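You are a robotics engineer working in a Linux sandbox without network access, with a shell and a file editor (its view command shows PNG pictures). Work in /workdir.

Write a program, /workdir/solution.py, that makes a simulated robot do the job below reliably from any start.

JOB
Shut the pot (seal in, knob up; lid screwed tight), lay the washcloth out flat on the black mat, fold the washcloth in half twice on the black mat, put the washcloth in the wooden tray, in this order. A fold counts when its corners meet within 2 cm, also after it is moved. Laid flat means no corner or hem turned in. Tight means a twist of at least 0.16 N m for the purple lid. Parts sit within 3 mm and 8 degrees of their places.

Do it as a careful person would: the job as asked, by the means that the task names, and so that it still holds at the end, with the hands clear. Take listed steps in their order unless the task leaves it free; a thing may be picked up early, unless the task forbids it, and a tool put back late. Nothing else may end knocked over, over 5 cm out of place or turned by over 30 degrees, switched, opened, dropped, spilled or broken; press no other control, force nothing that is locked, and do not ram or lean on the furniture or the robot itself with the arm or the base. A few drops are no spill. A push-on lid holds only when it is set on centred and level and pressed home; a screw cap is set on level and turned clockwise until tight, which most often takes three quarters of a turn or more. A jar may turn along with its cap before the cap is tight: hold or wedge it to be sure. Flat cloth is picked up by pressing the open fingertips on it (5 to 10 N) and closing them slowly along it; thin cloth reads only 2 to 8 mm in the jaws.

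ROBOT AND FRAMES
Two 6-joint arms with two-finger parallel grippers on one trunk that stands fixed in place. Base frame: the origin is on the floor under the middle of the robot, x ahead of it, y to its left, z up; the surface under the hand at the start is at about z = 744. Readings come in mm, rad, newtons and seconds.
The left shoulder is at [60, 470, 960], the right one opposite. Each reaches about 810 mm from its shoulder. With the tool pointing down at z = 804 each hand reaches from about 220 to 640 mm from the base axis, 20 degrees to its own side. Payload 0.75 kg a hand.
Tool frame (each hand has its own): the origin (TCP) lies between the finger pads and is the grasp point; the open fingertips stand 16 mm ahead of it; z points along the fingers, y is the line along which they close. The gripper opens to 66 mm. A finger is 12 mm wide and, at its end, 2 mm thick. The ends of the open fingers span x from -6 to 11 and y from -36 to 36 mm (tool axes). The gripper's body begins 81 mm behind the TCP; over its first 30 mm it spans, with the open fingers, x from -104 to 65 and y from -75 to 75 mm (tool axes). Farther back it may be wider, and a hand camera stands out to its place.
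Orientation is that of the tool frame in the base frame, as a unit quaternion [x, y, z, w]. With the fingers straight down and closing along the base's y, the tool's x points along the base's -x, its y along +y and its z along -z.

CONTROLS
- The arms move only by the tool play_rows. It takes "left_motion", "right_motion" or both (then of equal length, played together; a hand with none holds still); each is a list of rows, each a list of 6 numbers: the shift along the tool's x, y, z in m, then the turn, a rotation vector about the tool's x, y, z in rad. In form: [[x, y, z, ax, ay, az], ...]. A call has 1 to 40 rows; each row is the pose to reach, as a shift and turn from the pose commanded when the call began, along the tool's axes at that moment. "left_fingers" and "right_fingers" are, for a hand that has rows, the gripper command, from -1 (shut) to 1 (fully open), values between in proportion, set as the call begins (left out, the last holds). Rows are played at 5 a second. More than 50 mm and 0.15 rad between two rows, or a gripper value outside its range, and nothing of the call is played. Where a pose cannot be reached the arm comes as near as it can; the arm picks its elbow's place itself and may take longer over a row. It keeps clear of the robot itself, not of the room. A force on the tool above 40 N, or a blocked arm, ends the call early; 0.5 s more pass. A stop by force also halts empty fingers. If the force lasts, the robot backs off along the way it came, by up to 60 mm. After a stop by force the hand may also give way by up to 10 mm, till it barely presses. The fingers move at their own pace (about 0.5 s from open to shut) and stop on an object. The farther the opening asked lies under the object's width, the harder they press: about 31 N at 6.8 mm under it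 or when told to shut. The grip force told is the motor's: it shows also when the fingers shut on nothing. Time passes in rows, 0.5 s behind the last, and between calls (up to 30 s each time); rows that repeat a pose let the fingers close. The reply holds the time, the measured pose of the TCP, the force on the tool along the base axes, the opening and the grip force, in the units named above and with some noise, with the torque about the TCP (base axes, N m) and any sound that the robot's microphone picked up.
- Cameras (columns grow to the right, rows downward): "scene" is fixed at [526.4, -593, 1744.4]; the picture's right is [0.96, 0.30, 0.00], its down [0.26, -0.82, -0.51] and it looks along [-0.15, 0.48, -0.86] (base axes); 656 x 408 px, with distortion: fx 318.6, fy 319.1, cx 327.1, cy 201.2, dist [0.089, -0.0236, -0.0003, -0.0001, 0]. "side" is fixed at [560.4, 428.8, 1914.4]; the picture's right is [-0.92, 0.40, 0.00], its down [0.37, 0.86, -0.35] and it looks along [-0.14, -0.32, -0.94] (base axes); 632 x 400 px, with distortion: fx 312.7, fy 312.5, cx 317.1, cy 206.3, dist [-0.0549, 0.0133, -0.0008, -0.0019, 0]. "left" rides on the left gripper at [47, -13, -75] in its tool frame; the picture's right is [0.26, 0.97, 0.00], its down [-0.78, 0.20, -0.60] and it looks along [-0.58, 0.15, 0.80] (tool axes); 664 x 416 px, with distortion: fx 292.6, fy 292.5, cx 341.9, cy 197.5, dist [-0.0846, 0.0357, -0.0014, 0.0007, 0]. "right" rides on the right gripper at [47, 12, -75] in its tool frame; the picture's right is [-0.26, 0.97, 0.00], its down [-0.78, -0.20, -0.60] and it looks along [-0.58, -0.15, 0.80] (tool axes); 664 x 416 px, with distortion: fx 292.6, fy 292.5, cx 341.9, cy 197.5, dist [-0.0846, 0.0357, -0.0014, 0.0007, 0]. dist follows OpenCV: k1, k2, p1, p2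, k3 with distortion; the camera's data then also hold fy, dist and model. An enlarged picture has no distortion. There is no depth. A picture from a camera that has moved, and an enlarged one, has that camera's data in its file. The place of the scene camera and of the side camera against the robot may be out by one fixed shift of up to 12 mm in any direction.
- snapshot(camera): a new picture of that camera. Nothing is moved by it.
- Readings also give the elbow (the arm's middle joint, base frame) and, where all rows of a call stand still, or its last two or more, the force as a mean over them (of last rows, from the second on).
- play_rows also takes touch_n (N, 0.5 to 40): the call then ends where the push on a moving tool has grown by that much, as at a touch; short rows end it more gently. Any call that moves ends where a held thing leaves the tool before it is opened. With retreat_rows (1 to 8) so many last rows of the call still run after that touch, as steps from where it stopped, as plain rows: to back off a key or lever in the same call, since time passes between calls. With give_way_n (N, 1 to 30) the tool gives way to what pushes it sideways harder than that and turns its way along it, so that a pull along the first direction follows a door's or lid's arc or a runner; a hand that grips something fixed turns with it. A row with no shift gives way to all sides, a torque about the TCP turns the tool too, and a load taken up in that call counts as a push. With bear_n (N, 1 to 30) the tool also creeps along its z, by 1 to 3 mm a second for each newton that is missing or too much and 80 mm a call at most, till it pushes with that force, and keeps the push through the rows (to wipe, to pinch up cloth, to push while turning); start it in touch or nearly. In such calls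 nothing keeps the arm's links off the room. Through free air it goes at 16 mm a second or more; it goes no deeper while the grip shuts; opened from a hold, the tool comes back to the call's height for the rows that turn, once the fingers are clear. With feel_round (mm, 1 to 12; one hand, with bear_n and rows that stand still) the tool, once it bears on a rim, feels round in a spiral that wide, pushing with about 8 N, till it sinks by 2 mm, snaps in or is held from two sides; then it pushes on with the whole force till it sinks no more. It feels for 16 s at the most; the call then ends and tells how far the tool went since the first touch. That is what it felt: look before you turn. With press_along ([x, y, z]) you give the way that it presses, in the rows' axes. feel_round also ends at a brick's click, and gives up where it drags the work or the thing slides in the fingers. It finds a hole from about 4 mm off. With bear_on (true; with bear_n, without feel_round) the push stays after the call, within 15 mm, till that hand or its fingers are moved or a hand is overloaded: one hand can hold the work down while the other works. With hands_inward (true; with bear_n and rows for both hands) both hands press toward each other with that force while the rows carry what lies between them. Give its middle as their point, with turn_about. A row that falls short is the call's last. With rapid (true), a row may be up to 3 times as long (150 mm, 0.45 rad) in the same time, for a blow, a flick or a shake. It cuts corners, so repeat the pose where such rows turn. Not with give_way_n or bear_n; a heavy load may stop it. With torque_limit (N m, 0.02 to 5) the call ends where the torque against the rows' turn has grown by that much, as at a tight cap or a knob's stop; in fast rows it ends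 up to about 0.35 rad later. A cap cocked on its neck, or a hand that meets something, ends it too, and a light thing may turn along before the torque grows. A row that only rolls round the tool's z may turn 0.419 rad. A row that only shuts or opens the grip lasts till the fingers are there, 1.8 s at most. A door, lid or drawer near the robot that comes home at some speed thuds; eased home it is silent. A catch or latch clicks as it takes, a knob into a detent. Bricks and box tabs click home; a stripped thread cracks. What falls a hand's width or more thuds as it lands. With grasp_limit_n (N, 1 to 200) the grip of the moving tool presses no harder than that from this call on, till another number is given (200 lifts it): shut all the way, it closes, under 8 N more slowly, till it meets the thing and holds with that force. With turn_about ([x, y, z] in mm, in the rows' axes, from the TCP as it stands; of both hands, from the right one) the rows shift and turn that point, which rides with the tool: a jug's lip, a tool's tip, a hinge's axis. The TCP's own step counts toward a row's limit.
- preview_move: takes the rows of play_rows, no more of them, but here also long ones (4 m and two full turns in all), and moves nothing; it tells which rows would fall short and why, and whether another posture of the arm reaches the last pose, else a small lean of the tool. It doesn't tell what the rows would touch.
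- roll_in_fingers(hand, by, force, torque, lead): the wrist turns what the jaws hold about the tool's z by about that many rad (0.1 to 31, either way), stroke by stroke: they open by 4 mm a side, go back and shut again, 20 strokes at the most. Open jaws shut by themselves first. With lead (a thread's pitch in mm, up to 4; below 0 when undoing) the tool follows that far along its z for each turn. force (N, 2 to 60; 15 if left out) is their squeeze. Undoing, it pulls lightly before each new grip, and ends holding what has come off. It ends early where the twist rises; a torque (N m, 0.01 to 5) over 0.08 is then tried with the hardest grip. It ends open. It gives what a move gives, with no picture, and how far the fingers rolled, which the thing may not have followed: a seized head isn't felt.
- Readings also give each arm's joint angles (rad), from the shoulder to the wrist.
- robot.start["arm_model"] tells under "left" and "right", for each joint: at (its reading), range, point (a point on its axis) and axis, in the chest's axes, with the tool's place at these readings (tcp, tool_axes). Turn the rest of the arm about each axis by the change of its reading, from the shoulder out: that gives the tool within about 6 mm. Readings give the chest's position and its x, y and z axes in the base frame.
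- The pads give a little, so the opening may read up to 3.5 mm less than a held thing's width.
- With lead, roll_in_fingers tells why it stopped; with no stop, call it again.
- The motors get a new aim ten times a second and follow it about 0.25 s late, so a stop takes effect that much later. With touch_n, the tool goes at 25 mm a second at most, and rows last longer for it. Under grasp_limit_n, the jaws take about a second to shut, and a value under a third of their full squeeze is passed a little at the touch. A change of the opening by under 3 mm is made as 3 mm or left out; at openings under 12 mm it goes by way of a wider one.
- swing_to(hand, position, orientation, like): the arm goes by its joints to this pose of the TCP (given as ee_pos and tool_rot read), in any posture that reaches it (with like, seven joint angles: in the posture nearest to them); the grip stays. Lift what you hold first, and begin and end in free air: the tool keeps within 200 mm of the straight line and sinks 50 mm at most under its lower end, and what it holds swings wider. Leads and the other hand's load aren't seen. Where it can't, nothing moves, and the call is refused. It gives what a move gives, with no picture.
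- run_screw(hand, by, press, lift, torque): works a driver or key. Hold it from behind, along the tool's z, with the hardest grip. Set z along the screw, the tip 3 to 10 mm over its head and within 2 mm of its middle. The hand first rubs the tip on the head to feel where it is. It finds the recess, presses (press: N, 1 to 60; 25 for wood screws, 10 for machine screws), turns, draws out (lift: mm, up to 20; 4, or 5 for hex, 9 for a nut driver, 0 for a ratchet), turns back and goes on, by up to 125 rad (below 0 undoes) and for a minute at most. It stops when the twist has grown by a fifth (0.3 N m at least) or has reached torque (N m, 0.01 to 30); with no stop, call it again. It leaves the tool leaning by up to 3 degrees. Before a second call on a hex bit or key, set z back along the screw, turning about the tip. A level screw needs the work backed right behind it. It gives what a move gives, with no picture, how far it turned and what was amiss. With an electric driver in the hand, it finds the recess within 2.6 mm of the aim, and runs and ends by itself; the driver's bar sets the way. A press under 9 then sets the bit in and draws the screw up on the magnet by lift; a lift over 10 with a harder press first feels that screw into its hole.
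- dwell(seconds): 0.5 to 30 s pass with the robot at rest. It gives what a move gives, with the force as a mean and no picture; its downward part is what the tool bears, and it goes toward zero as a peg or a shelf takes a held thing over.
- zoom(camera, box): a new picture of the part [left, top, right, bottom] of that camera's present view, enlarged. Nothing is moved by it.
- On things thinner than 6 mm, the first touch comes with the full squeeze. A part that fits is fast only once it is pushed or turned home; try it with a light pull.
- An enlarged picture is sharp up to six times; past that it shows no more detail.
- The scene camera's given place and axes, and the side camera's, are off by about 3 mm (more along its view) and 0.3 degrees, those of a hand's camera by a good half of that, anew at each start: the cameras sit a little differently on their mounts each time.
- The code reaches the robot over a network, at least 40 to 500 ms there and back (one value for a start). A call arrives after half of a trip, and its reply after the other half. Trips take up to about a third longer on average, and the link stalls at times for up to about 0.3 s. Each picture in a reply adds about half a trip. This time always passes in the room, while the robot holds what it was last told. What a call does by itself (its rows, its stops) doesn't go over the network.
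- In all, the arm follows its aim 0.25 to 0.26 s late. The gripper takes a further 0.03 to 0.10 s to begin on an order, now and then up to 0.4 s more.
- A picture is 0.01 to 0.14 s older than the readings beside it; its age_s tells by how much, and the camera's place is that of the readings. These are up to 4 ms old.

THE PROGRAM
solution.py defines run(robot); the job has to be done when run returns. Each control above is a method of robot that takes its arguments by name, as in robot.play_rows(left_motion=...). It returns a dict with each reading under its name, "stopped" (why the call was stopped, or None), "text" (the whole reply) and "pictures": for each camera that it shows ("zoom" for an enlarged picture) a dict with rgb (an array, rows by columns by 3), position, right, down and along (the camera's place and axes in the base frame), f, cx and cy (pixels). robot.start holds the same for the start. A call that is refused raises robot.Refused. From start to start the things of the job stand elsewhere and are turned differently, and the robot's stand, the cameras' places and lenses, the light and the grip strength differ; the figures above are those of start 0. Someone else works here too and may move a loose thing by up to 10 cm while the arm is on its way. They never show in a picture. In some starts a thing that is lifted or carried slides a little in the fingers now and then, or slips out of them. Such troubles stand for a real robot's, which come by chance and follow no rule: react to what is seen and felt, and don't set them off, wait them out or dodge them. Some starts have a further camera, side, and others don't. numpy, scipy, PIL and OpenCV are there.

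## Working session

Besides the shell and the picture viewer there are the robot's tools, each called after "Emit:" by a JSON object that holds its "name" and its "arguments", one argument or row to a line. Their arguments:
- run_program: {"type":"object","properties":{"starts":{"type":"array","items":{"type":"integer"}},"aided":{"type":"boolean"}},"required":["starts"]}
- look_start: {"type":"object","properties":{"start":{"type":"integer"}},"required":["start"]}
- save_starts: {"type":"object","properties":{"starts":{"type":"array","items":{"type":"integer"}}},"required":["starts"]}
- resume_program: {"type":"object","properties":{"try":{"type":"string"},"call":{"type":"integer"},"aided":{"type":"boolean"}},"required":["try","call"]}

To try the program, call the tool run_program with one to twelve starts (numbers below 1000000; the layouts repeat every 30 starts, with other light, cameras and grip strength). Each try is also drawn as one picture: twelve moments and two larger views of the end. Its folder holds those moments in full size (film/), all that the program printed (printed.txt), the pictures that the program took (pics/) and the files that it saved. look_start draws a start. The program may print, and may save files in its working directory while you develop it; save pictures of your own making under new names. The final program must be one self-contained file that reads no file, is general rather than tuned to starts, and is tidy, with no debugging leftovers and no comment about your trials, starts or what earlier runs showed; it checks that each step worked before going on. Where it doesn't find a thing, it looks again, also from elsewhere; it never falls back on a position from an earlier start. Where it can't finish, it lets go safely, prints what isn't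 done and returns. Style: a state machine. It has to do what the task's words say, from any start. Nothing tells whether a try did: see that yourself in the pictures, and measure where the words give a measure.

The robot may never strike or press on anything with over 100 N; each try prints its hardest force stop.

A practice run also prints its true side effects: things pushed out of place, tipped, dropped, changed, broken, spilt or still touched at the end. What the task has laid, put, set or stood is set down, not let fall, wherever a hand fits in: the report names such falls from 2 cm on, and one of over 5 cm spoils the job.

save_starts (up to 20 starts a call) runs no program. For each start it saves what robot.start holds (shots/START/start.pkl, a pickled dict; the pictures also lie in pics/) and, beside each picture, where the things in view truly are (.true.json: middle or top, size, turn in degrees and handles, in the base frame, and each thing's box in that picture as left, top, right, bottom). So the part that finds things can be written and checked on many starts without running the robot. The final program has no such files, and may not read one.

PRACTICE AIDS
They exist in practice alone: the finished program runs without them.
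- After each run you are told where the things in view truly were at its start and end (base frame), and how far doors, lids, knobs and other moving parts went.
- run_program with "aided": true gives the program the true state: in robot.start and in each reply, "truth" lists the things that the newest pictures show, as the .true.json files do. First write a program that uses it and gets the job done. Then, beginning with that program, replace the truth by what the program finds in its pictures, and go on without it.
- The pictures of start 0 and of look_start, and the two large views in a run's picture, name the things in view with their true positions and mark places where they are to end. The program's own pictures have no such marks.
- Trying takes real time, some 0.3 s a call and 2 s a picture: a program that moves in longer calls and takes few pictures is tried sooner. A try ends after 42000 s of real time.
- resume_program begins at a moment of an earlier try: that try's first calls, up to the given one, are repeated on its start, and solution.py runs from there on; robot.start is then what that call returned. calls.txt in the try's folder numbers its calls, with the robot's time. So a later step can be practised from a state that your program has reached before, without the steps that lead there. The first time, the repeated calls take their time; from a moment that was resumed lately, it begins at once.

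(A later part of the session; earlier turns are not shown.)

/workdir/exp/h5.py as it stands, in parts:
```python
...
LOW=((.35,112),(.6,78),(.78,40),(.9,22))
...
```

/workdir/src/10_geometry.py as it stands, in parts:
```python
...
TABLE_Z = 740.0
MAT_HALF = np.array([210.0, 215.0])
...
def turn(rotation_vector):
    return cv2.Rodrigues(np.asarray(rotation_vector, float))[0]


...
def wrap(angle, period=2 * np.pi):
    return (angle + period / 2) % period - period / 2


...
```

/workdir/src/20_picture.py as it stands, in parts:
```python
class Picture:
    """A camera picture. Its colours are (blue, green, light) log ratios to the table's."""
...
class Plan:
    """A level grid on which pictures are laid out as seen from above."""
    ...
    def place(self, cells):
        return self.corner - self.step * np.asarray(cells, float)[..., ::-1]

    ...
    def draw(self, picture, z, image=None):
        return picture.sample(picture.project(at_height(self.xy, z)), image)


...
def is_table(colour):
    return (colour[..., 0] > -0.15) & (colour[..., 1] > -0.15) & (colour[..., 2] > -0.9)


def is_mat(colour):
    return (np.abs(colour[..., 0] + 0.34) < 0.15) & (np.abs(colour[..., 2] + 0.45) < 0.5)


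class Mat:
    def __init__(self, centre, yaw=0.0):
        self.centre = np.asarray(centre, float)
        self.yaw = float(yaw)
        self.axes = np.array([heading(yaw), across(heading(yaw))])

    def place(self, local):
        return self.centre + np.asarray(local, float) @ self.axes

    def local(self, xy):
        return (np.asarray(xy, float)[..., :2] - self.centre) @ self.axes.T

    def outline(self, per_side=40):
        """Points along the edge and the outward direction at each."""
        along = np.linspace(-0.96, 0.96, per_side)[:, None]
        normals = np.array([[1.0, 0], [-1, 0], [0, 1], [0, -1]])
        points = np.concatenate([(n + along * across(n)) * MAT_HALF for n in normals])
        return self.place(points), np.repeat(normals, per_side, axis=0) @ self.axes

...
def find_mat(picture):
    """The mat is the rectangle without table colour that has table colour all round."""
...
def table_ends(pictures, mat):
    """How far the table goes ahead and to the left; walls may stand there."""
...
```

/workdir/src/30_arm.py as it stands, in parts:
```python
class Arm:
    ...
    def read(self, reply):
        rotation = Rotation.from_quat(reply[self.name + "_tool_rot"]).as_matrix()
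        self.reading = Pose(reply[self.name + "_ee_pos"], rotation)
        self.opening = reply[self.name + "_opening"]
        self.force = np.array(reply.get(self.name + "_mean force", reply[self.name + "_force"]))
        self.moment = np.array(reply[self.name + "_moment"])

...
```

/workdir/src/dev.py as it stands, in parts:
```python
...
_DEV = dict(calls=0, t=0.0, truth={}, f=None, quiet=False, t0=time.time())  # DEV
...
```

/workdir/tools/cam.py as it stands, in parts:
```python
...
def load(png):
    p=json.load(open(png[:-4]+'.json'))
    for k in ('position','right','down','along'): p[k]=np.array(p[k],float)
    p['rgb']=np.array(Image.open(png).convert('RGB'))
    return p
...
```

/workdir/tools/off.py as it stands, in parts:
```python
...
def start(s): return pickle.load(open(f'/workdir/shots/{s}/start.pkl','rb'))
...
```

View /workdir/viz/a.png

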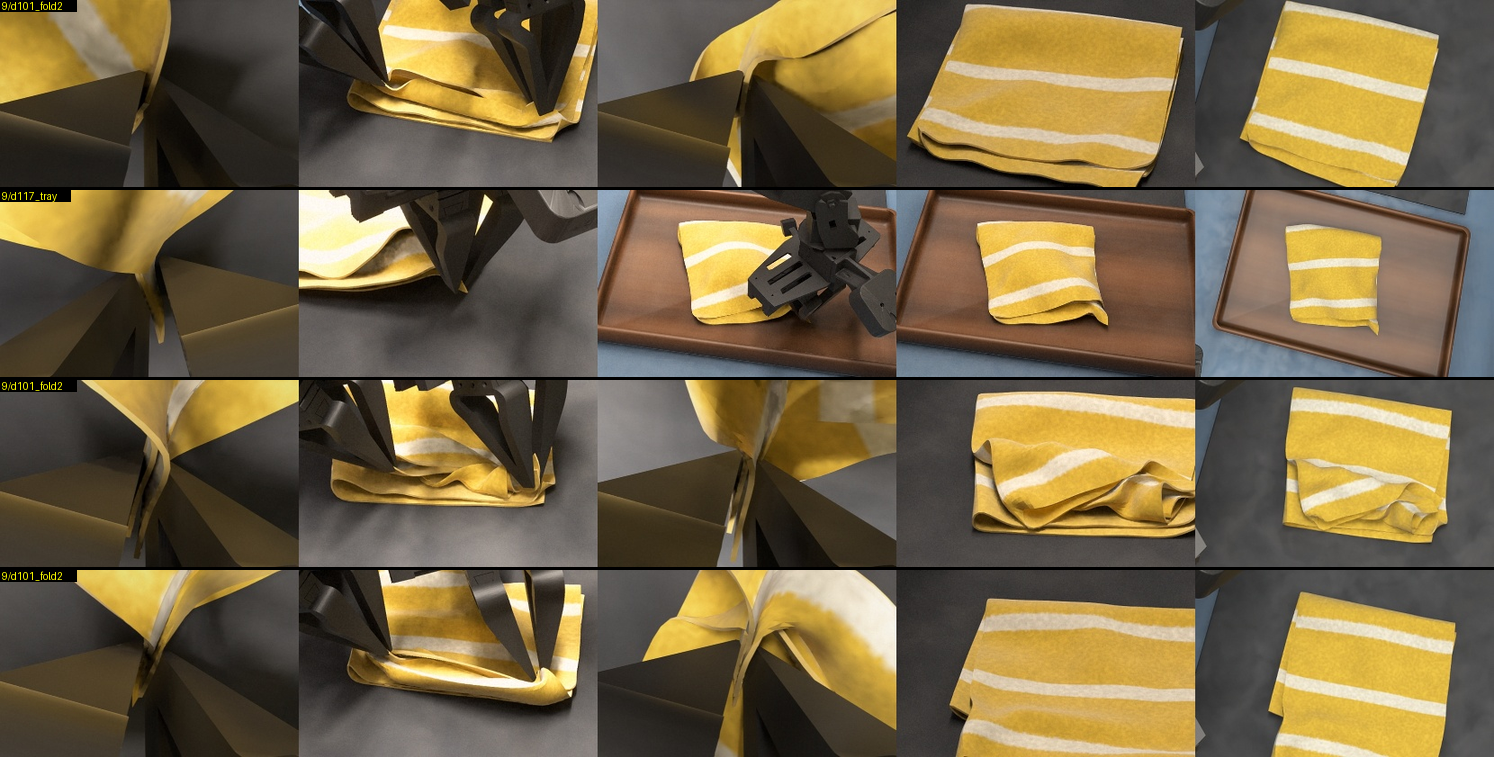

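```bash
cd /workdir
cat src/55_pot.py exp/p4.py; W=110 ./lg 010 | grep 'HANG\|tail\| D \|==' | head -50
```

```text
class PotWork:
    """Finds, carries and fits the pot's parts with the left hand."""

    TRAVEL_Z = TABLE_Z + 105
    # Where to look, from the mat's middle.
    SEARCH = ((-110, 330), (-110, 520), (-110, 140), (90, 330), (90, 520), (90, 140), (-200, 420), (-110, -40))
    # From the TCP to where the camera sees the pot past a held part.
    ASIDE = np.array([28.0, 72.0, 0.0])
    KNOB_WIDTH, KNOB_HEIGHT, SEAL_DEPTH = 12.4, 12.0, 6.0
    LID_WIDTH, LID_DEPTH, THREAD_PITCH = 55.0, 5.0, 4.0
    SPREAD, TIGHT = 38.0, 0.2
    ROOM_TO_TURN = 105.0

    def __init__(self, rig, mat):
        self.rig, self.mat, self.arm = rig, mat, rig.left
        self.overviews = []
        self.pot = None
        self.taken_from = None

    def travel(self, pose, opening=None):
        """Up, across above everything on the table, and down to pose."""
        high = [end.shifted(max(0.0, self.TRAVEL_Z - end.tip[2]) * UP) for end in (self.arm.pose, pose)]
        halfway = self.axes_between(*high)
        return self.rig.move({self.arm: [high[0], halfway, high[1], pose]}, rest=2,
                             openings=None if opening is None else {self.arm: opening})

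    def axes_between(self, first, second):
        """Halfway from one pose to the other, turning the way that the wrist can."""
        middle = (first.p + second.p) / 2
        return Pose(middle, tool_axes(self.arm.azimuth(middle) + (self.roll(first) + self.roll(second)) / 2))

    def roll(self, pose):
        """The hand's yaw from the arm's own heading."""
        return wrap(bearing(pose.R[:, 1]) - np.pi / 2 - self.arm.azimuth(pose.p))

    def sightings(self, part):
        """Places where the part seems to stand: first in the pictures at hand, then in new ones."""
        plan, tried = Plan(self.mat.place([30, 280]), [300, 380], 2), []
        for source in self.overviews[::-1][:3] + [self.mat.place(place) for place in self.SEARCH]:
            if not isinstance(source, Picture):
                self.rig.move({self.arm: [lifted(self.arm, 860), watch_pose(self.arm, source, 400)]},
                              speed=200, rest=2, openings={self.arm: FULL_OPENING})
                source = self.rig.look(self.arm.name)
                self.overviews.append(source)
            foot = part.spot(source, plan, tried)
            log("spot", part.name, foot)  # DEV
            if foot is not None:
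                tried.append(foot)
                yield foot, source

    def grip_axes(self, part, foot, picture=None):
        """The hand's axes that keep it clear of the walls, and the fingers clear of what the picture shows."""
        around = np.array([[x, side * (part.radius + y), 0.0]
                           for x in (-12, 0, 12) for y in range(6, 46, 4) for side in (-1, 1)])
        for tilt in (0.0, -0.15, -0.3, -0.45):
            choices = []
            for change in np.arange(-2.4, 2.41, 0.1):
                yaw, cost = self.arm.azimuth(foot) + change, 0.3 * abs(change)
                if picture is not None:
                    colour = picture.sample(picture.project(foot + around @ tool_axes(yaw).T)[None])
                    cost += 4 * (~(is_table(colour) | (colour[..., 2] < -0.3) & ~is_purple(colour))).mean()
                if self.arm.reaches(Pose.with_tip(foot, tool_axes(yaw, tilt))):
                    choices.append((cost, yaw))
            if choices:
                log("grip yaw", np.degrees(min(choices)[1]), "tilt", tilt, "cost", min(choices)[0])  # DEV
                return tool_axes(min(choices)[1], tilt)
        raise Trouble(f"the {part.name} is out of reach")

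    def measure(self, part, foot, **options):
        self.close_up = self.rig.look_at(self.arm.name, part.box(foot, 14))
        return part.measure(self.close_up, foot, **options)

    def hover(self, part, known=None):
        """Brings the open hand over the part, trying a known place first; returns the part's exact place."""
        for foot, picture in chain([] if known is None else [(known, None)], self.sightings(part)):
            above = foot + (part.height + 30) * UP
            if length(self.arm.pose.tip - above) > 12 or self.arm.opening < FULL_OPENING - 5:
                self.travel(Pose.with_tip(above, self.grip_axes(part, foot, picture)), FULL_OPENING)
            foot = self.measure(part, at_height(foot, TABLE_Z), rise=2.0)
            if foot is not None:
                return foot
        raise Trouble(f"the {part.name} was not found")

    def grasp(self, foot, axes, clear_height, grip_height, width):
        """Shuts the fingers on a round thing at grip_height over its foot; returns the foot in the tool frame."""
        arm, rig = self.arm, self.rig
        grip = Pose.with_tip(foot + grip_height * UP, axes)
        above = grip.shifted((clear_height - grip_height + 6) * UP)
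        rig.move({arm: [self.axes_between(arm.pose, above.shifted(20 * UP)), above.shifted(20 * UP), above]},
                 speed=100, rest=2, openings={arm: width + 18})
        if rig.settle(arm, grip, 2.0, speed=50) or arm.pose.p[2] - grip.p[2] > 4:
            raise Trouble("the fingers came down on something")
        rig.shut([arm])
        log("   shut", arm.opening)  # DEV
        if abs(arm.opening + 1.5 - width) > 4:
            raise Trouble("the fingers did not close on the part")
        return arm.pose.R.T @ (foot - arm.pose.p)

    def pick(self, part, grip_height, width):
        held = self.grasp(self.hover(part), self.arm.pose.R, part.height, grip_height, width)
        self.taken_from = self.arm.pose
        return held

    def let_go(self, opening=FULL_OPENING):
        self.rig.ease([self.arm])
        self.rig.still([self.arm], 2, {self.arm: opening})
        self.rig.move({self.arm: self.arm.pose.shifted(42 * UP)}, speed=80, rest=1)
        self.taken_from = None

    def put_back(self):
        """Sets a part that is still in the fingers down where it was taken."""
        if self.taken_from is not None and self.arm.opening > 6:
            self.travel(self.taken_from.shifted(25 * UP))
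            self.rig.move({self.arm: self.taken_from}, speed=30, rest=1, touching=True)
        self.let_go(min(FULL_OPENING, self.arm.opening + 12))

    def bring(self, part, held):
        """Carries the held part to just over the pot; returns the pose in which its foot is level with the rim."""
        arm, rig = self.arm, self.rig
        start = arm.pose.R
        for change in sorted(np.arange(-2.4, 2.41, 0.1), key=abs):
            axes = turn((arm.azimuth(self.pot) + change - bearing(-start[:, 0])) * UP) @ start
            over = Pose(self.pot + (POT.height + 22) * UP - axes @ held, axes)
            aside = over.shifted(-at_height(axes @ self.ASIDE, 0.0))
            if arm.reaches(over.shifted(-40 * UP)) and arm.reaches(aside):
                break
        else:
            raise Trouble("the pot is out of reach")
        if self.travel(aside):
            raise Trouble(f"the {part.name} did not get to the pot")
        foot = self.measure(part, arm.pose.p + arm.pose.R @ held, reach=6.0, rise=6.0, held=True)
        if foot is None:
            raise Trouble(f"the {part.name} does not sit in the fingers")
        log("held", held, arm.pose.R.T @ (foot - arm.pose.p))  # DEV
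        held = arm.pose.R.T @ (foot - arm.pose.p)
        pot = self.measure(POT, self.pot)
        if pot is None:
            raise Trouble("the pot has moved")
        self.pot = pot
        level = Pose(pot + POT.height * UP - axes @ held, axes)
        rig.move({arm: [level.shifted(22 * UP), level.shifted(8 * UP)]}, speed=80, rest=2)
        if rig.settle(arm, level.shifted(3 * UP), speed=40):
            raise Trouble(f"the {part.name} did not get to the pot")
        return level

    def find_open_pot(self):
        """Looks into the pot; True if the seal is not in it."""
        self.pot = self.hover(POT, self.pot)
        return POT.coloured(self.close_up, self.pot, is_butter) > POT.coloured(self.close_up, self.pot, is_white)

    def insert_seal(self):
        level = self.bring(SEAL, self.pick(SEAL, 4.5, self.KNOB_WIDTH))
        seat = level.shifted(-self.SEAL_DEPTH * UP)
        self.rig.move({self.arm: seat}, speed=25, rest=1, touching=True)
        self.rig.press(self.arm, seat, 16)
        self.let_go(24)

    def press_seal(self):
        """Presses on the knob with the shut fingers and so feels whether the seal is home."""
        arm, rig = self.arm, self.rig
        top = self.pot + (POT.height - self.SEAL_DEPTH + self.KNOB_HEIGHT) * UP
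        touch = nip_pose(top, arm.pose.R)
        rig.move({arm: touch.shifted(12 * UP)}, speed=80, rest=2, openings={arm: 0})
        rig.settle(arm, touch.shifted(6 * UP), 1.8, speed=40)
        rig.press(arm, touch, 34)
        rise = arm.pose.p[2] - touch.p[2]
        log("knob rise", rise)  # DEV
        self.let_go(0)
        if rise > 3.2:
            raise Trouble("the seal is not home")

    def make_room(self):
        """Shifts the pot from a wall that would keep the hand from turning."""
        shift = at_height(np.minimum(self.arm.walls - self.ROOM_TO_TURN - self.pot[:2], 0.0), 0.0)
        if length(shift) > 5:
            self.grasp(self.hover(POT, self.pot), self.arm.pose.R, POT.height + 8, 28.0, self.LID_WIDTH - 1)
            start = self.arm.pose
            self.rig.move({self.arm: [start.shifted(4 * UP), start.shifted(shift + 4 * UP), start.shifted(shift)]},
                          speed=50, rest=2)
            self.let_go()
            self.pot = self.hover(POT, self.pot + shift)

    def set_lid_on(self):
        level = self.bring(LID, self.pick(LID, 6.0, self.LID_WIDTH))
        seat = level.shifted(-self.LID_DEPTH * UP)
        self.rig.move({self.arm: seat}, speed=25, rest=1, touching=True)
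        self.rig.press(self.arm, seat, 10)
        log("lid rise", self.arm.pose.p[2] - seat.p[2])  # DEV
        if self.arm.pose.p[2] - seat.p[2] > 2.8:
            raise Trouble("the lid did not go over the neck")
        self.let_go()

    def free_rolls(self, tip):
        """The longest run of angles from the arm's own heading, clockwise, at which the hand has room."""
        runs = [[]]
        for change in np.arange(2.4, -2.41, -0.12):
            if self.arm.reaches(Pose.with_tip(tip, tool_axes(self.arm.azimuth(tip) + change))):
                runs[-1].append(change)
            else:
                runs.append([])
        if max(map(len, runs)) < 5:
            raise Trouble("there is no room to turn the lid")
        return max(runs, key=len)

    def turn_lid(self):
        """One clockwise stroke with the spread fingertips on the lid, pressing so that the pot stays.

        Returns how far it turned and whether the lid came tight."""
        arm, rig = self.arm, self.rig
        self.pot = self.hover(CAPPED_POT, self.pot)
        top = self.pot + CAPPED_POT.height * UP
        rolls = self.free_rolls(top)
        touch = Pose.with_tip(top, tool_axes(arm.azimuth(top) + rolls[0]))
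        above = touch.shifted(25 * UP)
        rig.move({arm: [self.axes_between(arm.pose, above), above]}, openings={arm: self.SPREAD})
        rig.settle(arm, touch.shifted(6 * UP), 1.5, speed=50)
        if rig.press(arm, touch, 34):
            raise Trouble("the fingertips did not come to bear on the lid")
        pushed, first = arm.aim, self.roll(arm.pose)
        path = [Pose(pushed.p - self.THREAD_PITCH * angle / (2 * np.pi) * UP, pushed.R @ turn(angle * UP))
                for angle in rolls[0] - np.array(rolls[1:])]
        z0 = arm.pose.tip[2]  # DEV
        stopped = rig.play({arm: path}, touching=True, torque_limit=self.TIGHT)
        turned = first - self.roll(arm.pose)
        log("stroke", np.degrees(turned), arm.force, arm.moment * 100, z0, arm.pose.tip - self.pot)  # DEV
        self.pot = at_height(arm.pose.tip, TABLE_Z)
        self.let_go(self.SPREAD)
        return turned, "torque" in (stopped or "")


def tr(rig,*names):
    for n in names: t=TRUTH[n]; log('  T',n[-4:],t['centre'],'yaw',t['yaw'],'tilt',t['tilt'],t['foot_top_z'])
def main(robot):
    rig,mat=begin(robot); L,R=rig.arms; W=PotWork(rig,mat); POTN='body butter pot'
    W.find_open_pot(); W.make_room()
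    for k in range(3):
        try:
            if W.find_open_pot(): W.insert_seal()
            if not W.find_open_pot(): W.press_seal(); break
        except Trouble as t: log('TROUBLE',t); W.put_back()
    tr(rig,POTN,'white seal')
    for k in range(3):
        try: W.pot=W.hover(POT,W.pot); W.set_lid_on(); break
        except Trouble as t: log('TROUBLE',t); W.put_back()
    checkpoint('on',(rig,mat,W)); n=0
    for k in range(5):
        try: turned,tight=W.turn_lid()
        except Trouble as t: log('TROUBLE',t); W.put_back(); continue
        rig.look('left'); tr(rig,POTN,'purple lid'); n+=tight; log('   rel',(TRUTH['purple lid']['yaw']-TRUTH[POTN]['yaw'])%360)
        if n==2: break
    log('end',W.hover(CAPPED_POT,W.pot)); park(rig,[L]); checkpoint('pot',(rig,mat))
== 010
[27 46s] HANG 344.0 true 356.59 held at [ 34.7 220.  268.7 363.4]
[35 69s] tail [260.8  59.3] 359.42 0.72 err 3.64
[41 86s] HANG 314.0 true 326.35 held at [ 62.9 190.6 283.  330.6]
[49 108s] tail [299.4  21.6] 329.76 0.7 err 7.16
[55 125s] HANG 304.0 true 323.05 held at [ 69.3 165.2 269.8 323.2]
[63 147s] tail [338.7 -24.7] 334.47 0.87 err 5.35
[69 164s] HANG 350.0 true 347.66 held at [ 73.  183.4 297.8 351.7]
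[74 181s] tail [374.9  16. ] 325.23 1.0 err 4.7
[83 205s] D [354.7   7. ] 1.0 278.56 err 3.82
[27 41s] HANG 322.0 true 338.89 held at [ 28.  184.5 273.  347.3]
[35 61s] tail [354.1  -3. ] 330.41 0.98 err 0.88
[41 77s] HANG 0.0 true 447.76 held at [434.6 435.6 453.3 519. ]
[27 44s] HANG 316.0 true 333.39 held at [ 21.9 184.8 258.1 341.5]
[35 66s] tail [231.8  73.6] 351.49 0.73 err 2.28
[41 83s] HANG 358.0 true 358.2 held at [ 58.4 189.8 288.7 360.8]
[46 100s] tail [291.2  71.8] 356.85 1.0 err 5.86
[55 124s] D [299.   34.4] 0.0 275.85 err 7.19
[27 47s] HANG 350.0 true 358.85 held at [ 10.  233.2 260.7 367.5]
[35 69s] tail [352.7  64.8] 361.63 0.0 err 4.93
[41 87s] HANG 308.0 true 320.59 held at [ 69.3 202.9 233.2 328.1]
[49 108s] tail [438.8  14.7] 295.95 0.97 err 4.43
[55 124s] HANG 0.0 true 452.83 held at [445.6 453.1 454.7 509.6]
[27 43s] HANG 378.0 true 386.57 held at [ 17.2 260.  269.3 386.7]
[35 65s] tail [310.  -40.9] 371.52 1.0 err 2.94
[41 82s] HANG 296.0 true 301.14 held at [ 72.2 149.1 280.9 308.2]
[49 103s] tail [ 429.8 -112.8] 321.08 0.0 err 9.11
[55 120s] HANG 346.0 true 363.05 held at [ 21.4 234.4 242.2 366. ]
[63 142s] tail [304.3 -41. ] 343.88 0.98 err 2.72
[69 158s] HANG 0.0 true 447.0 held at [443.5 451.8 453.7 509.3]
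[27 46s] HANG 380.0 true 403.04 held at [  8.1 264.5 279.4 407.3]
[35 70s] tail [298.6  24. ] 399.02 1.0 err 1.82
[41 88s] HANG 360.0 true 360.69 held at [ 62.4 186.6 283.4 362.6]
[46 105s] tail [371.8   3.8] 350.65 1.0 err 4.08
[55 128s] D [365.6   3.2] 1.0 285.88 err 4.58
```

```bash
cd /workdir; cat src/50_rounds.py tools/off.py; python3 - <<'E'
import json,glob,numpy as np
for s in range(30):
    t=json.load(open(glob.glob(f'shots/{s}/pics/*scene.true.json')[0])); t=t if isinstance(t,list) else t['things'] if 'things' in t else t
    T={x['name']:x for x in t}; m=np.array(T['black mat']['top'][:2])
    f=lambda n:(np.array(T[n].get('centre',T[n].get('top'))[:2])-m).round().astype(int).tolist() if n in T else None
    print(s,m.astype(int).tolist(),'pot',f('body butter pot'),'cl',f('washcloth'),end=' | ' if s%3<2 else '\n')
E
```

```text
def edge_field(picture, blur):
    """Each edge's direction as a doubled angle, of length 1 along the edge's ridge."""
    colour = cv2.GaussianBlur(picture.colour, (0, 0), blur)
    gx, gy = (cv2.Sobel(colour, -1, *order) / 8 for order in ((1, 0), (0, 1)))
    strength = cv2.dilate((gx * gx + gy * gy).sum(axis=2), disc(1.5 * blur + 1)) + (0.02 / (blur + 0.8)) ** 2
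    return np.dstack([(gx * gx - gy * gy).sum(axis=2), (2 * gx * gy).sum(axis=2)]) / strength[..., None]


class Round:
    """A round thing, known by the colour of its face and by level circles (radius, height over its foot)."""

    RING = at_height(heading(np.linspace(0, 2 * np.pi, 60, endpoint=False)).T, 0.0)

    def __init__(self, name, circles, face_height, has_colour):
        self.name, self.circles, self.face_height, self.has_colour = name, circles, face_height, has_colour
        self.radius, self.height = circles[0]

    def box(self, foot, margin):
        return np.concatenate([foot + self.RING * (self.radius + margin) + z * UP for z in (0, self.height)])

    def fit(self, picture, foot, reach, step, rise=0.0):
        """The foot within reach, and within rise in height, at which the circles lie best on edges; how well they do."""
        sight = foot + self.height * UP - picture.pose.p
        field = edge_field(picture, max(0.6, 0.8 * step * picture.focal[0] / length(sight)))
        shifts = np.arange(-reach, reach + 0.01, step)
        x, y, z = np.meshgrid(shifts, shifts, np.arange(-rise, rise + 0.01, 2 * step))
        feet = foot + np.column_stack([x.ravel(), y.ravel(), 0 * z.ravel()]) + z.reshape(-1, 1) * sight / sight[2]
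        score = -0.01 * np.abs(z.ravel())
        for radius, height in self.circles:
            circle = radius * self.RING + height * UP
            pixels = picture.project(foot + circle)
            nx, ny = across(unit(np.roll(pixels, 1, axis=0) - np.roll(pixels, -1, axis=0))).T
            found = np.nan_to_num(picture.sample(picture.project(feet[:, None] + circle), field))
            score += (found[..., 0] * (nx * nx - ny * ny) + found[..., 1] * 2 * nx * ny).mean(axis=1) / len(self.circles)
        return feet[np.argmax(score)], float(score.max())

    def coloured(self, picture, foot, has_colour=None):
        """The share of the face that has the thing's colour, or another."""
        face = foot + self.face_height * UP + np.array([9, 12, 15])[:, None, None] * self.RING
        return float((has_colour or self.has_colour)(picture.sample(picture.project(face))).mean())

    def measure(self, picture, foot, reach=14.0, rise=0.0, held=False):
        """The foot's exact place in a close picture; None if the thing is not near there."""
        foot = self.fit(picture, foot, reach, 1.0, rise)[0]
        foot, score = self.fit(picture, foot, 1.5, 0.25, 2.0)
        log("measure", self.name, foot, round(score, 2), round(self.coloured(picture, foot), 2))  # DEV
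        dump_round(self, picture, foot)  # DEV
        if held:
            return foot if score > 0.22 else None
        return foot if score > 0.4 and self.coloured(picture, foot) > 0.3 else None

    def spot(self, picture, plan, elsewhere=()):
        """The foot's place in a picture from afar, but for those ruled out; None if the thing does not show."""
        face = self.has_colour(plan.draw(picture, TABLE_Z + self.face_height)).astype(np.float32)
        inner, outer = (cv2.blur(face, (int(size / plan.step),) * 2) for size in (28, 90))
        likeness = inner - outer
        best, best_score = None, 0.45
        for _ in range(6):
            cell = np.unravel_index(np.argmax(likeness), likeness.shape)
            if likeness[cell] < 0.25:
                break
            likeness[np.linalg.norm(plan.xy - plan.xy[cell], axis=2) < 35] = 0
            foot = self.fit(picture, at_height(plan.xy[cell], TABLE_Z), 15.0, 1.5)[0]
            foot, score = self.fit(picture, foot, 1.5, 0.5)
            _DEV.setdefault('spots', []).append((foot, score, self.coloured(picture, foot)))  # DEV
            if (score > best_score and self.coloured(picture, foot) > 0.6
                    and all(length(foot - place) > 25 for place in elsewhere)):
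                best, best_score = foot, score
        return best


def is_white(colour):
    return (np.abs(colour[..., 0] + 0.42) < 0.21) & (np.abs(colour[..., 1]) < 0.12) & (colour[..., 2] > -0.75)


def is_purple(colour):
    return colour[..., 1] < -0.17


def is_butter(colour):
    return (np.abs(colour[..., 0] + 0.9) < 0.27) & (np.abs(colour[..., 1] - 0.08) < 0.12)


SEAL = Round("seal", ((20.6, 2.0),), 2.0, is_white)
LID = Round("lid", ((26.9, 21.0),), 21.0, is_purple)
POT = Round("pot", ((24.3, 52.0), (21.0, 50.5)), 43.0, lambda colour: is_white(colour) | is_butter(colour))
CAPPED_POT = Round("capped pot", ((26.9, 66.0),), 66.0, is_purple)


# offline access to the solution's code
import glob, pickle, numpy as np
src=''.join(open(f).read() for f in ['/workdir/src/10_geometry.py','/workdir/src/dev.py']+sorted(glob.glob('/workdir/src/[2-8]*.py')))
exec(compile(src,'sol','exec'))
_DEV['quiet']=True
def start(s): return pickle.load(open(f'/workdir/shots/{s}/start.pkl','rb'))
def runpics(d):
    out={}
    for n,r in pickle.load(open(d+'/pics.pkl','rb')).items():
        if r['rgb'] is None: continue
        p=Picture(dict(rgb=cv2.imdecode(r['rgb'],1),position=r['pose'][0],right=r['pose'][1][:,0],down=r['pose'][1][:,1],along=r['pose'][1][:,2],f=r['focal'][0],fy=r['focal'][1],cx=r['centre'][0],cy=r['centre'][1],dist=r['distortion']),r['table_colour'])
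        p.camera=r['camera']; p.truth=r['truth']; p.number=n
        if r.get('tool'): p.tool=Pose(*r['tool'])
        if r.get('hidden') is not None: p.hidden=cv2.imdecode(r['hidden'],0).astype(np.float32)
        out[n]=p
    return out
0 [490, 50] pot [-161, 321] cl [67, 430] | 1 [540, 0] pot [-95, 289] cl [87, 368] | 2 [490, 50] pot [-173, 578] cl [73, 377]
3 [590, 0] pot [-144, 355] cl [25, 383] | 4 [540, 0] pot [-113, 305] cl [80, 347] | 5 [590, 50] pot [-207, 273] cl [70, 344]
6 [490, 0] pot [-151, 287] cl [82, 396] | 7 [540, 0] pot [-118, 301] cl [86, 393] | 8 [440, 0] pot [-57, 267] cl [34, 392]
9 [490, 50] pot [-184, 269] cl [60, 363] | 10 [540, 0] pot [-103, 291] cl [53, 368] | 11 [440, 0] pot [-142, 301] cl [94, 377]
12 [540, 0] pot [-149, 278] cl [35, 326] | 13 [490, 50] pot [-136, 379] cl [89, 358] | 14 [490, 50] pot [-151, 277] cl [56, 382]
15 [490, 50] pot [-138, 349] cl [74, 352] | 16 [540, 0] pot [-180, 265] cl [83, 392] | 17 [540, 0] pot [-159, 340] cl [94, 390]
18 [490, 50] pot [-97, 322] cl [96, 345] | 19 [490, 0] pot [-154, 286] cl [61, 314] | 20 [490, 50] pot [-137, 287] cl [82, 347]
21 [490, 0] pot [-86, 276] cl [79, 361] | 22 [490, 0] pot [-133, 288] cl [90, 389] | 23 [440, 100] pot [-124, 313] cl [68, 364]
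24 [490, 100] pot [-158, 293] cl [77, 370] | 25 [540, 0] pot [-235, 290] cl [57, 357] | 26 [540, 0] pot [-181, 287] cl [89, 344]
27 [540, 0] pot [-148, 283] cl [73, 379] | 28 [490, 50] pot [-112, 314] cl [66, 372] | 29 [490, 0] pot [-142, 278] cl [89, 399]
```

```bash
cd /workdir; for s in 0 2 3 5; do echo "== $s"; grep -h 'press\|stroke\|rise\|stopped:\|TROUBLE\|rel\|capped' runs/033_start$s/log.txt | cut -c1-125 | sed 's/^\[[^]]*\] *//; s/  */ /g' | head -36; done | head -110
```

```text
== 0
press 9.6 [ 0.7 -0.9 19.1] [ 0.8 -0.1 1.4]
press 20.4 [-0.7 -0.1 28.5] [-0.9 0.8 1.8]
press 24.51 [-0.5 -0.6 35.1] [-0.9 0.9 1.8]
knob rise 1.79
press 6.0 [0.4 0.2 8.9] [-0.6 0.7 -0.2]
lid rise -0.22
measure capped pot [315.3 371.2 742.5] 0.76 1.0
press 20.4 [-3.5 0.6 35. ] [-2.4 1.2 1.3]
stroke 274.11 [-6.3 -0.8 35.1] [-37. -41. 5.] 809.82 [-3.1 -3.4 64.2]
rel 46.0
measure capped pot [312.7 372. 740. ] 0.72 1.0
press 20.4 [-3.9 1.9 29.5] [-2.6 1.7 0.8]
press 23.8 [-2. 0.8 35. ] [-2.4 1.8 0.7]
stopped: stopped in row 34 (left hand): the torque grew by the amount asked; the commanded pose is now the measu
stroke 217.03 [-0.1 0.4 4.3] [-1. -5. -2.] 806.74 [-0.6 -0.8 65. ]
rel 229.0
measure capped pot [309.4 374.9 737.5] 0.72 1.0
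press 20.4 [-2.9 1.2 30.8] [-2.2 1.3 1.4]
press 22.84 [-1.7 1.7 36.9] [-2.2 1.3 1.3]
stopped: stopped in row 8 (left hand): the torque grew by the amount asked; the commanded pose is now the measur
stroke 48.44 [-1.5 0.7 4.1] [ 0. 0. -9.] 804.83 [-3. -4.9 67. ]
rel 227.0
measure capped pot [306. 366.8 737.5] 0.74 1.0
== 2
press 9.6 [ 0.3 0.6 15.6] [0.5 0.6 0.6]
press 20.4 [-3.6 -1.8 36. ] [-1.5 -0.8 0.5]
knob rise 0.46
press 6.0 [-0.8 -0.1 13.6] [0.1 0.2 0.3]
lid rise 0.35
measure capped pot [322.8 602.1 741.5] 0.78 0.94
press 20.4 [-4.4 -3.1 34.7] [-2.4 -0.2 1.7]
stroke 150.42 [ 0. -1.4 29.2] [14. 48. 6.] 809.22 [-0. 1.2 66.2]
rel 37.0
measure capped pot [322.7 602.7 739.5] 0.76 0.94
press 20.4 [-3.4 -0.6 33. ] [-1.8 0.1 1.6]
stroke 150.56 [-1.4 -1.1 32.3] [11. 65. 4.] 807.08 [ 0.2 0.2 66.4]
rel 247.0
measure capped pot [322.4 602.3 739. ] 0.74 0.94
press 20.4 [-4.1 -0.5 37.7] [-1.8 -0.1 0.6]
stopped: stopped in row 3 (left hand): the force on the tool passed its limit at 42 N (the readings are from af
stroke 3.72 [-1.2 -1.2 6.7] [ -6. -10. -1.] 805.55 [-1.4 -0.3 67.1]
rel 242.0
measure capped pot [323.1 602.3 739. ] 0.73 0.95
press 20.4 [-3.1 -0.2 37.6] [-1.5 -0.6 0.2]
stroke 149.59 [-1.4 -2.7 34.1] [25. 66. 18.] 805.22 [ 0. -2.2 65.1]
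rel 108.0
measure capped pot [322.7 600.6 738. ] 0.76 0.95
press 20.4 [-2.9 -0.7 31.9] [-2.8 -0.9 0. ]
stopped: stopped in row 3 (left hand): the torque grew by the amount asked; the commanded pose is now the measu
stroke 12.64 [-1.2 -0.7 4.5] [ 0. 0. -5.] 804.03 [-2.5 -1.2 66.4]
rel 104.0
measure capped pot [324.3 600.5 736.5] 0.74 0.96
== 3
press 9.6 [ 3.4 -0.9 12.7] [ 2. -0. 0.1]
press 12.11 [ 4.2 -0.8 15.2] [ 2. 0.1 -0. ]
press 20.4 [-0.9 0.4 29.9] [-2.7 1. -0.4]
press 23.47 [-2.1 0.9 30.7] [-2.7 1. -0.3]
press 25.92 [ 1.1 0.8 34.8] [-2.6 1.1 -0.4]
knob rise -0.38
press 6.0 [ 0.2 0.6 14.2] [-0. -0. 1.6]
lid rise 1.62
measure capped pot [445.6 363.5 743.5] 0.71 1.0
press 20.4 [-3.3 1. 26.3] [-2.7 0.8 -0.9]
press 26.2 [-2.9 0.7 30.8] [-2.7 0.9 -0.9]
press 28.58 [-1.9 0.6 34.6] [-2.7 0.9 -0.9]
stroke 273.97 [-4.5 -1.5 36.6] [ 1. -35. 7.] 808.63 [-6.5 -6.8 62.1]
rel 71.0
measure capped pot [437. 362.1 741. ] 0.74 1.0
press 20.4 [-1.6 0.2 28.4] [-3.4 2.1 -1.5]
press 24.61 [-3.4 1.5 29.6] [-3.3 2.1 -1.4]
press 27.95 [-2.3 0.8 32.1] [-3.3 2.1 -1.4]
stopped: stopped in row 33 (left hand): the torque grew by the amount asked; the commanded pose is now the measu
stroke 211.16 [ 0.7 -0.4 1. ] [ 4. 3. -6.] 805.63 [-1.7 3.1 62.6]
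rel 253.0
measure capped pot [428.4 369.4 738.5] 0.76 1.0
press 20.4 [-3.7 1.2 28.7] [-2.9 1. -1. ]
press 24.4 [-2.7 0.8 34.3] [-2.7 0.9 -1.1]
stopped: stopped in row 3 (left hand): the torque grew by the amount asked; the commanded pose is now the measu
stroke 4.63 [ 1.4 -0.6 1.3] [ 9. 9. -4.] 803.44 [-1.9 1.7 65.1]
rel 251.0
measure capped pot [428.7 370.8 739.5] 0.72 0.99
== 5
press 9.6 [ 2.1 -1.8 12.5] [ 0.3 -0.2 -0.4]
press 12.21 [ 3. -1.5 15.5] [ 0.3 -0.1 -0.7]
press 20.4 [-3.1 1.8 29.7] [-2.4 1.2 0.5]
stopped: stopped in row 3 (left hand): the force on the tool passed its limit at 42 N (the readings are from afte
press 23.65 [-2.1 1.9 37.3] [-1.6 1.9 0.9]
knob rise 0.88
press 6.0 [-2.8 1.2 13. ] [-1.4 -0.1 -0.3]
lid rise -0.34
measure capped pot [369.6 313.1 742.5] 0.71 1.0
press 20.4 [-5. 2.2 29.1] [-2.4 1. -0.1]
press 24.11 [-5. 1.5 34. ] [-2.4 1. -0.2]
stroke 274.08 [-3.2 -0.9 34.8] [ 3. -13. 5.] 808.27 [-2.2 -3.5 62.6]
rel 151.0
measure capped pot [368.6 313.3 739.5] 0.74 0.99
press 20.4 [-3.4 1. 28. ] [-2.5 1.3 -0.2]
press 24.91 [-2.5 1.1 36.7] [-2.3 1.3 -0.4]
stopped: stopped in row 32 (left hand): the torque grew by the amount asked; the commanded pose is now the measu
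stroke 202.43 [0.2 0.3 4.7] [ 3. 27. -5.] 805.15 [-1.3 -2.7 64.4]
rel 335.0
measure capped pot [363.4 313.2 738.5] 0.74 1.0
press 20.4 [-2.7 0.8 28.5] [-3.3 2.1 -1.2]
press 24.55 [-2.7 1.4 36.4] [-3.2 2.1 -1.3]
stopped: stopped in row 11 (left hand): the torque grew by the amount asked; the commanded pose is now the measu
stroke 63.89 [ 1.7 -0.4 3.8] [10. 24. -3.] 803.24 [-3.8 -2.1 65.4]
rel 335.0
measure capped pot [358.3 305.4 737.5] 0.74 0.95
```

```bash
cd /workdir; cat > src/62_tray.py <<'E'
TRAY_HALF = np.array([168.0, 108.0])
TRAY_WALL = 8.0
TRAY_FLOOR_Z, TRAY_RIM_Z = TABLE_Z + 6, TABLE_Z + 28


def is_wood(colour):
    return (np.abs(colour[..., 0] + 0.85) < 0.35) & (np.abs(colour[..., 1] + 0.06) < 0.085)


def find_tray(picture, mat):
    """The tray is the rectangle of wood that has table or mat all round; None if it does not show."""
    plan = Plan(mat.place([30, -330]), [330, 330], 4)
    colour = plan.draw(picture, TRAY_RIM_Z - 8)
    seen = plan.draw(picture, TRAY_RIM_Z - 8, picture.hidden) < 0.5
    wood, bare = (is_wood(colour) & seen).astype(np.float32), ((is_table(colour) | is_mat(colour)) & seen).astype(np.float32)
    offsets = Plan([0, 0], 240, plan.step).xy
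    best, best_score = None, 0.5
    for yaw in np.radians(np.arange(-90, 90, 2.0)):
        outside = (np.abs(Rectangle([0, 0], yaw).local(offsets)) - TRAY_HALF - TRAY_WALL).max(axis=2)
        inner, border = (mask / np.float32(mask.sum()) for mask in (outside < 0, (outside > 0) & (outside < 20)))
        score = (cv2.filter2D(wood - 2 * bare, -1, inner, borderType=cv2.BORDER_CONSTANT)
                 + 0.5 * cv2.filter2D(bare - wood, -1, border, borderType=cv2.BORDER_CONSTANT))
        if score.max() > best_score:
            best, best_score = Rectangle(plan.xy.reshape(-1, 2)[score.argmax()], yaw), score.max()
    _DEV['tray_score'] = best_score  # DEV
    return best


E
python3 - <<'E'
s=open('src/20_picture.py').read()
s=s.replace('''class Mat:
    def __init__(self, centre, yaw=0.0):''','''class Rectangle:
    """A level frame: a middle and a turn."""

    def __init__(self, centre, yaw=0.0):''').replace('''@ self.axes.T

    def outline(self, per_side=40):''','''@ self.axes.T


class Mat(Rectangle):
    def holds(self, xy, margin=0.0):
        return bool((np.abs(self.local(xy)) < MAT_HALF - margin).all())

    def outline(self, per_side=40):''')
open('src/20_picture.py','w').write(s)
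E
cat > tools/t_tray.py <<'E'
exec(open('/workdir/tools/off.py').read())
import json,time
R=[];t0=time.time()
for s in range(50):
    st=start(s); p=Picture(st['pictures']['scene']); mat=find_mat(p)
    t=json.load(open(glob.glob(f'/workdir/shots/{s}/pics/*scene.true.json')[0])); t=t if isinstance(t,list) else t['things']
    T={x['name']:x for x in t}; off=mat.centre-T['black mat']['top'][:2]
    tr=find_tray(p,mat); e=table_ends([p],mat)-mat.centre
    if tr is None: print(s,'none'); continue
    R.append(np.r_[s,tr.centre-off-T['cloth tray']['top'][:2],np.degrees(wrap(tr.yaw-np.radians(T['cloth tray']['yaw']+90),np.pi)),_DEV['tray_score'],e])
R=np.array(R); np.set_printoptions(precision=2); print(time.time()-t0); print(R.min(0),R.max(0),np.median(R,0),sep='\n'); print(R[np.abs(R[:,1:3]).max(1)>8])
E
python3 tools/t_tray.py
```

```text
8 none
21.274982929229736
[  0.   -13.08 -15.13  -2.     1.04 292.   572.  ]
[ 49.     6.12   9.96   3.     1.44 308.   632.  ]
[ 25.     0.23  -2.92   0.     1.34 304.   624.  ]
[[  3.     1.8  -13.93   0.     1.23 304.   628.  ]
 [ 14.    -9.26   0.98   0.     1.14 300.   572.  ]
 [ 17.    -9.33   6.06  -1.     1.08 300.   624.  ]
 [ 18.    -1.46   9.96   1.     1.27 296.   616.  ]
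 [ 21.    -8.93   5.2   -1.     1.04 300.   628.  ]
 [ 27.   -13.08   6.82  -1.     1.11 292.   624.  ]
 [ 35.    -2.88 -10.99  -1.     1.26 300.   620.  ]
 [ 45.    -2.47 -15.13  -1.     1.25 304.   628.  ]
 [ 46.    -2.47 -12.04   0.     1.22 300.   616.  ]
 [ 49.    -0.36  -8.94   1.     1.24 304.   624.  ]]
```

```bash
cd /workdir; cat > tools/t2.py <<'E'
exec(open('/workdir/tools/off.py').read())
import json
ims=[];C=[]
for s in range(50):
    st=start(s); p=Picture(st['pictures']['scene']); mat=find_mat(p)
    t=json.load(open(glob.glob(f'/workdir/shots/{s}/pics/*scene.true.json')[0])); t=t if isinstance(t,list) else t['things']
    T={x['name']:x for x in t}; off=mat.centre-T['black mat']['top'][:2]; c=np.array(T['cloth tray']['top'][:2])+off
    col=Plan(c,[120,60],4).draw(p,746).reshape(-1,3); C.append(np.r_[s,np.percentile(col,[10,50,90],axis=0).T.ravel()])
    if s in(8,45,27,3):
        pl=Plan(mat.place([30,-330]),[250,250],2); im=np.nan_to_num(pl.draw(p,760,p.rgb.astype(np.float32))); w=is_wood(pl.draw(p,760))
        ims.append(np.vstack([im,np.dstack([w*255]*3)]))
C=np.array(C); np.set_printoptions(precision=2); print(C.min(0),C.max(0),C[8],sep='\n')
cv2.imwrite('/workdir/viz/a.png',np.hstack(ims)[...,::-1].astype(np.uint8))
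E
python3 tools/t2.py
```

```text
[ 0.   -1.12 -1.06 -0.97 -0.06 -0.06 -0.05 -1.8  -0.45 -0.24]
[49.   -0.73 -0.59 -0.41 -0.04 -0.02 -0.01 -0.09  0.07  0.2 ]
[ 8.   -1.05 -0.59 -0.41 -0.05 -0.02 -0.01 -1.8  -0.45 -0.02]
```

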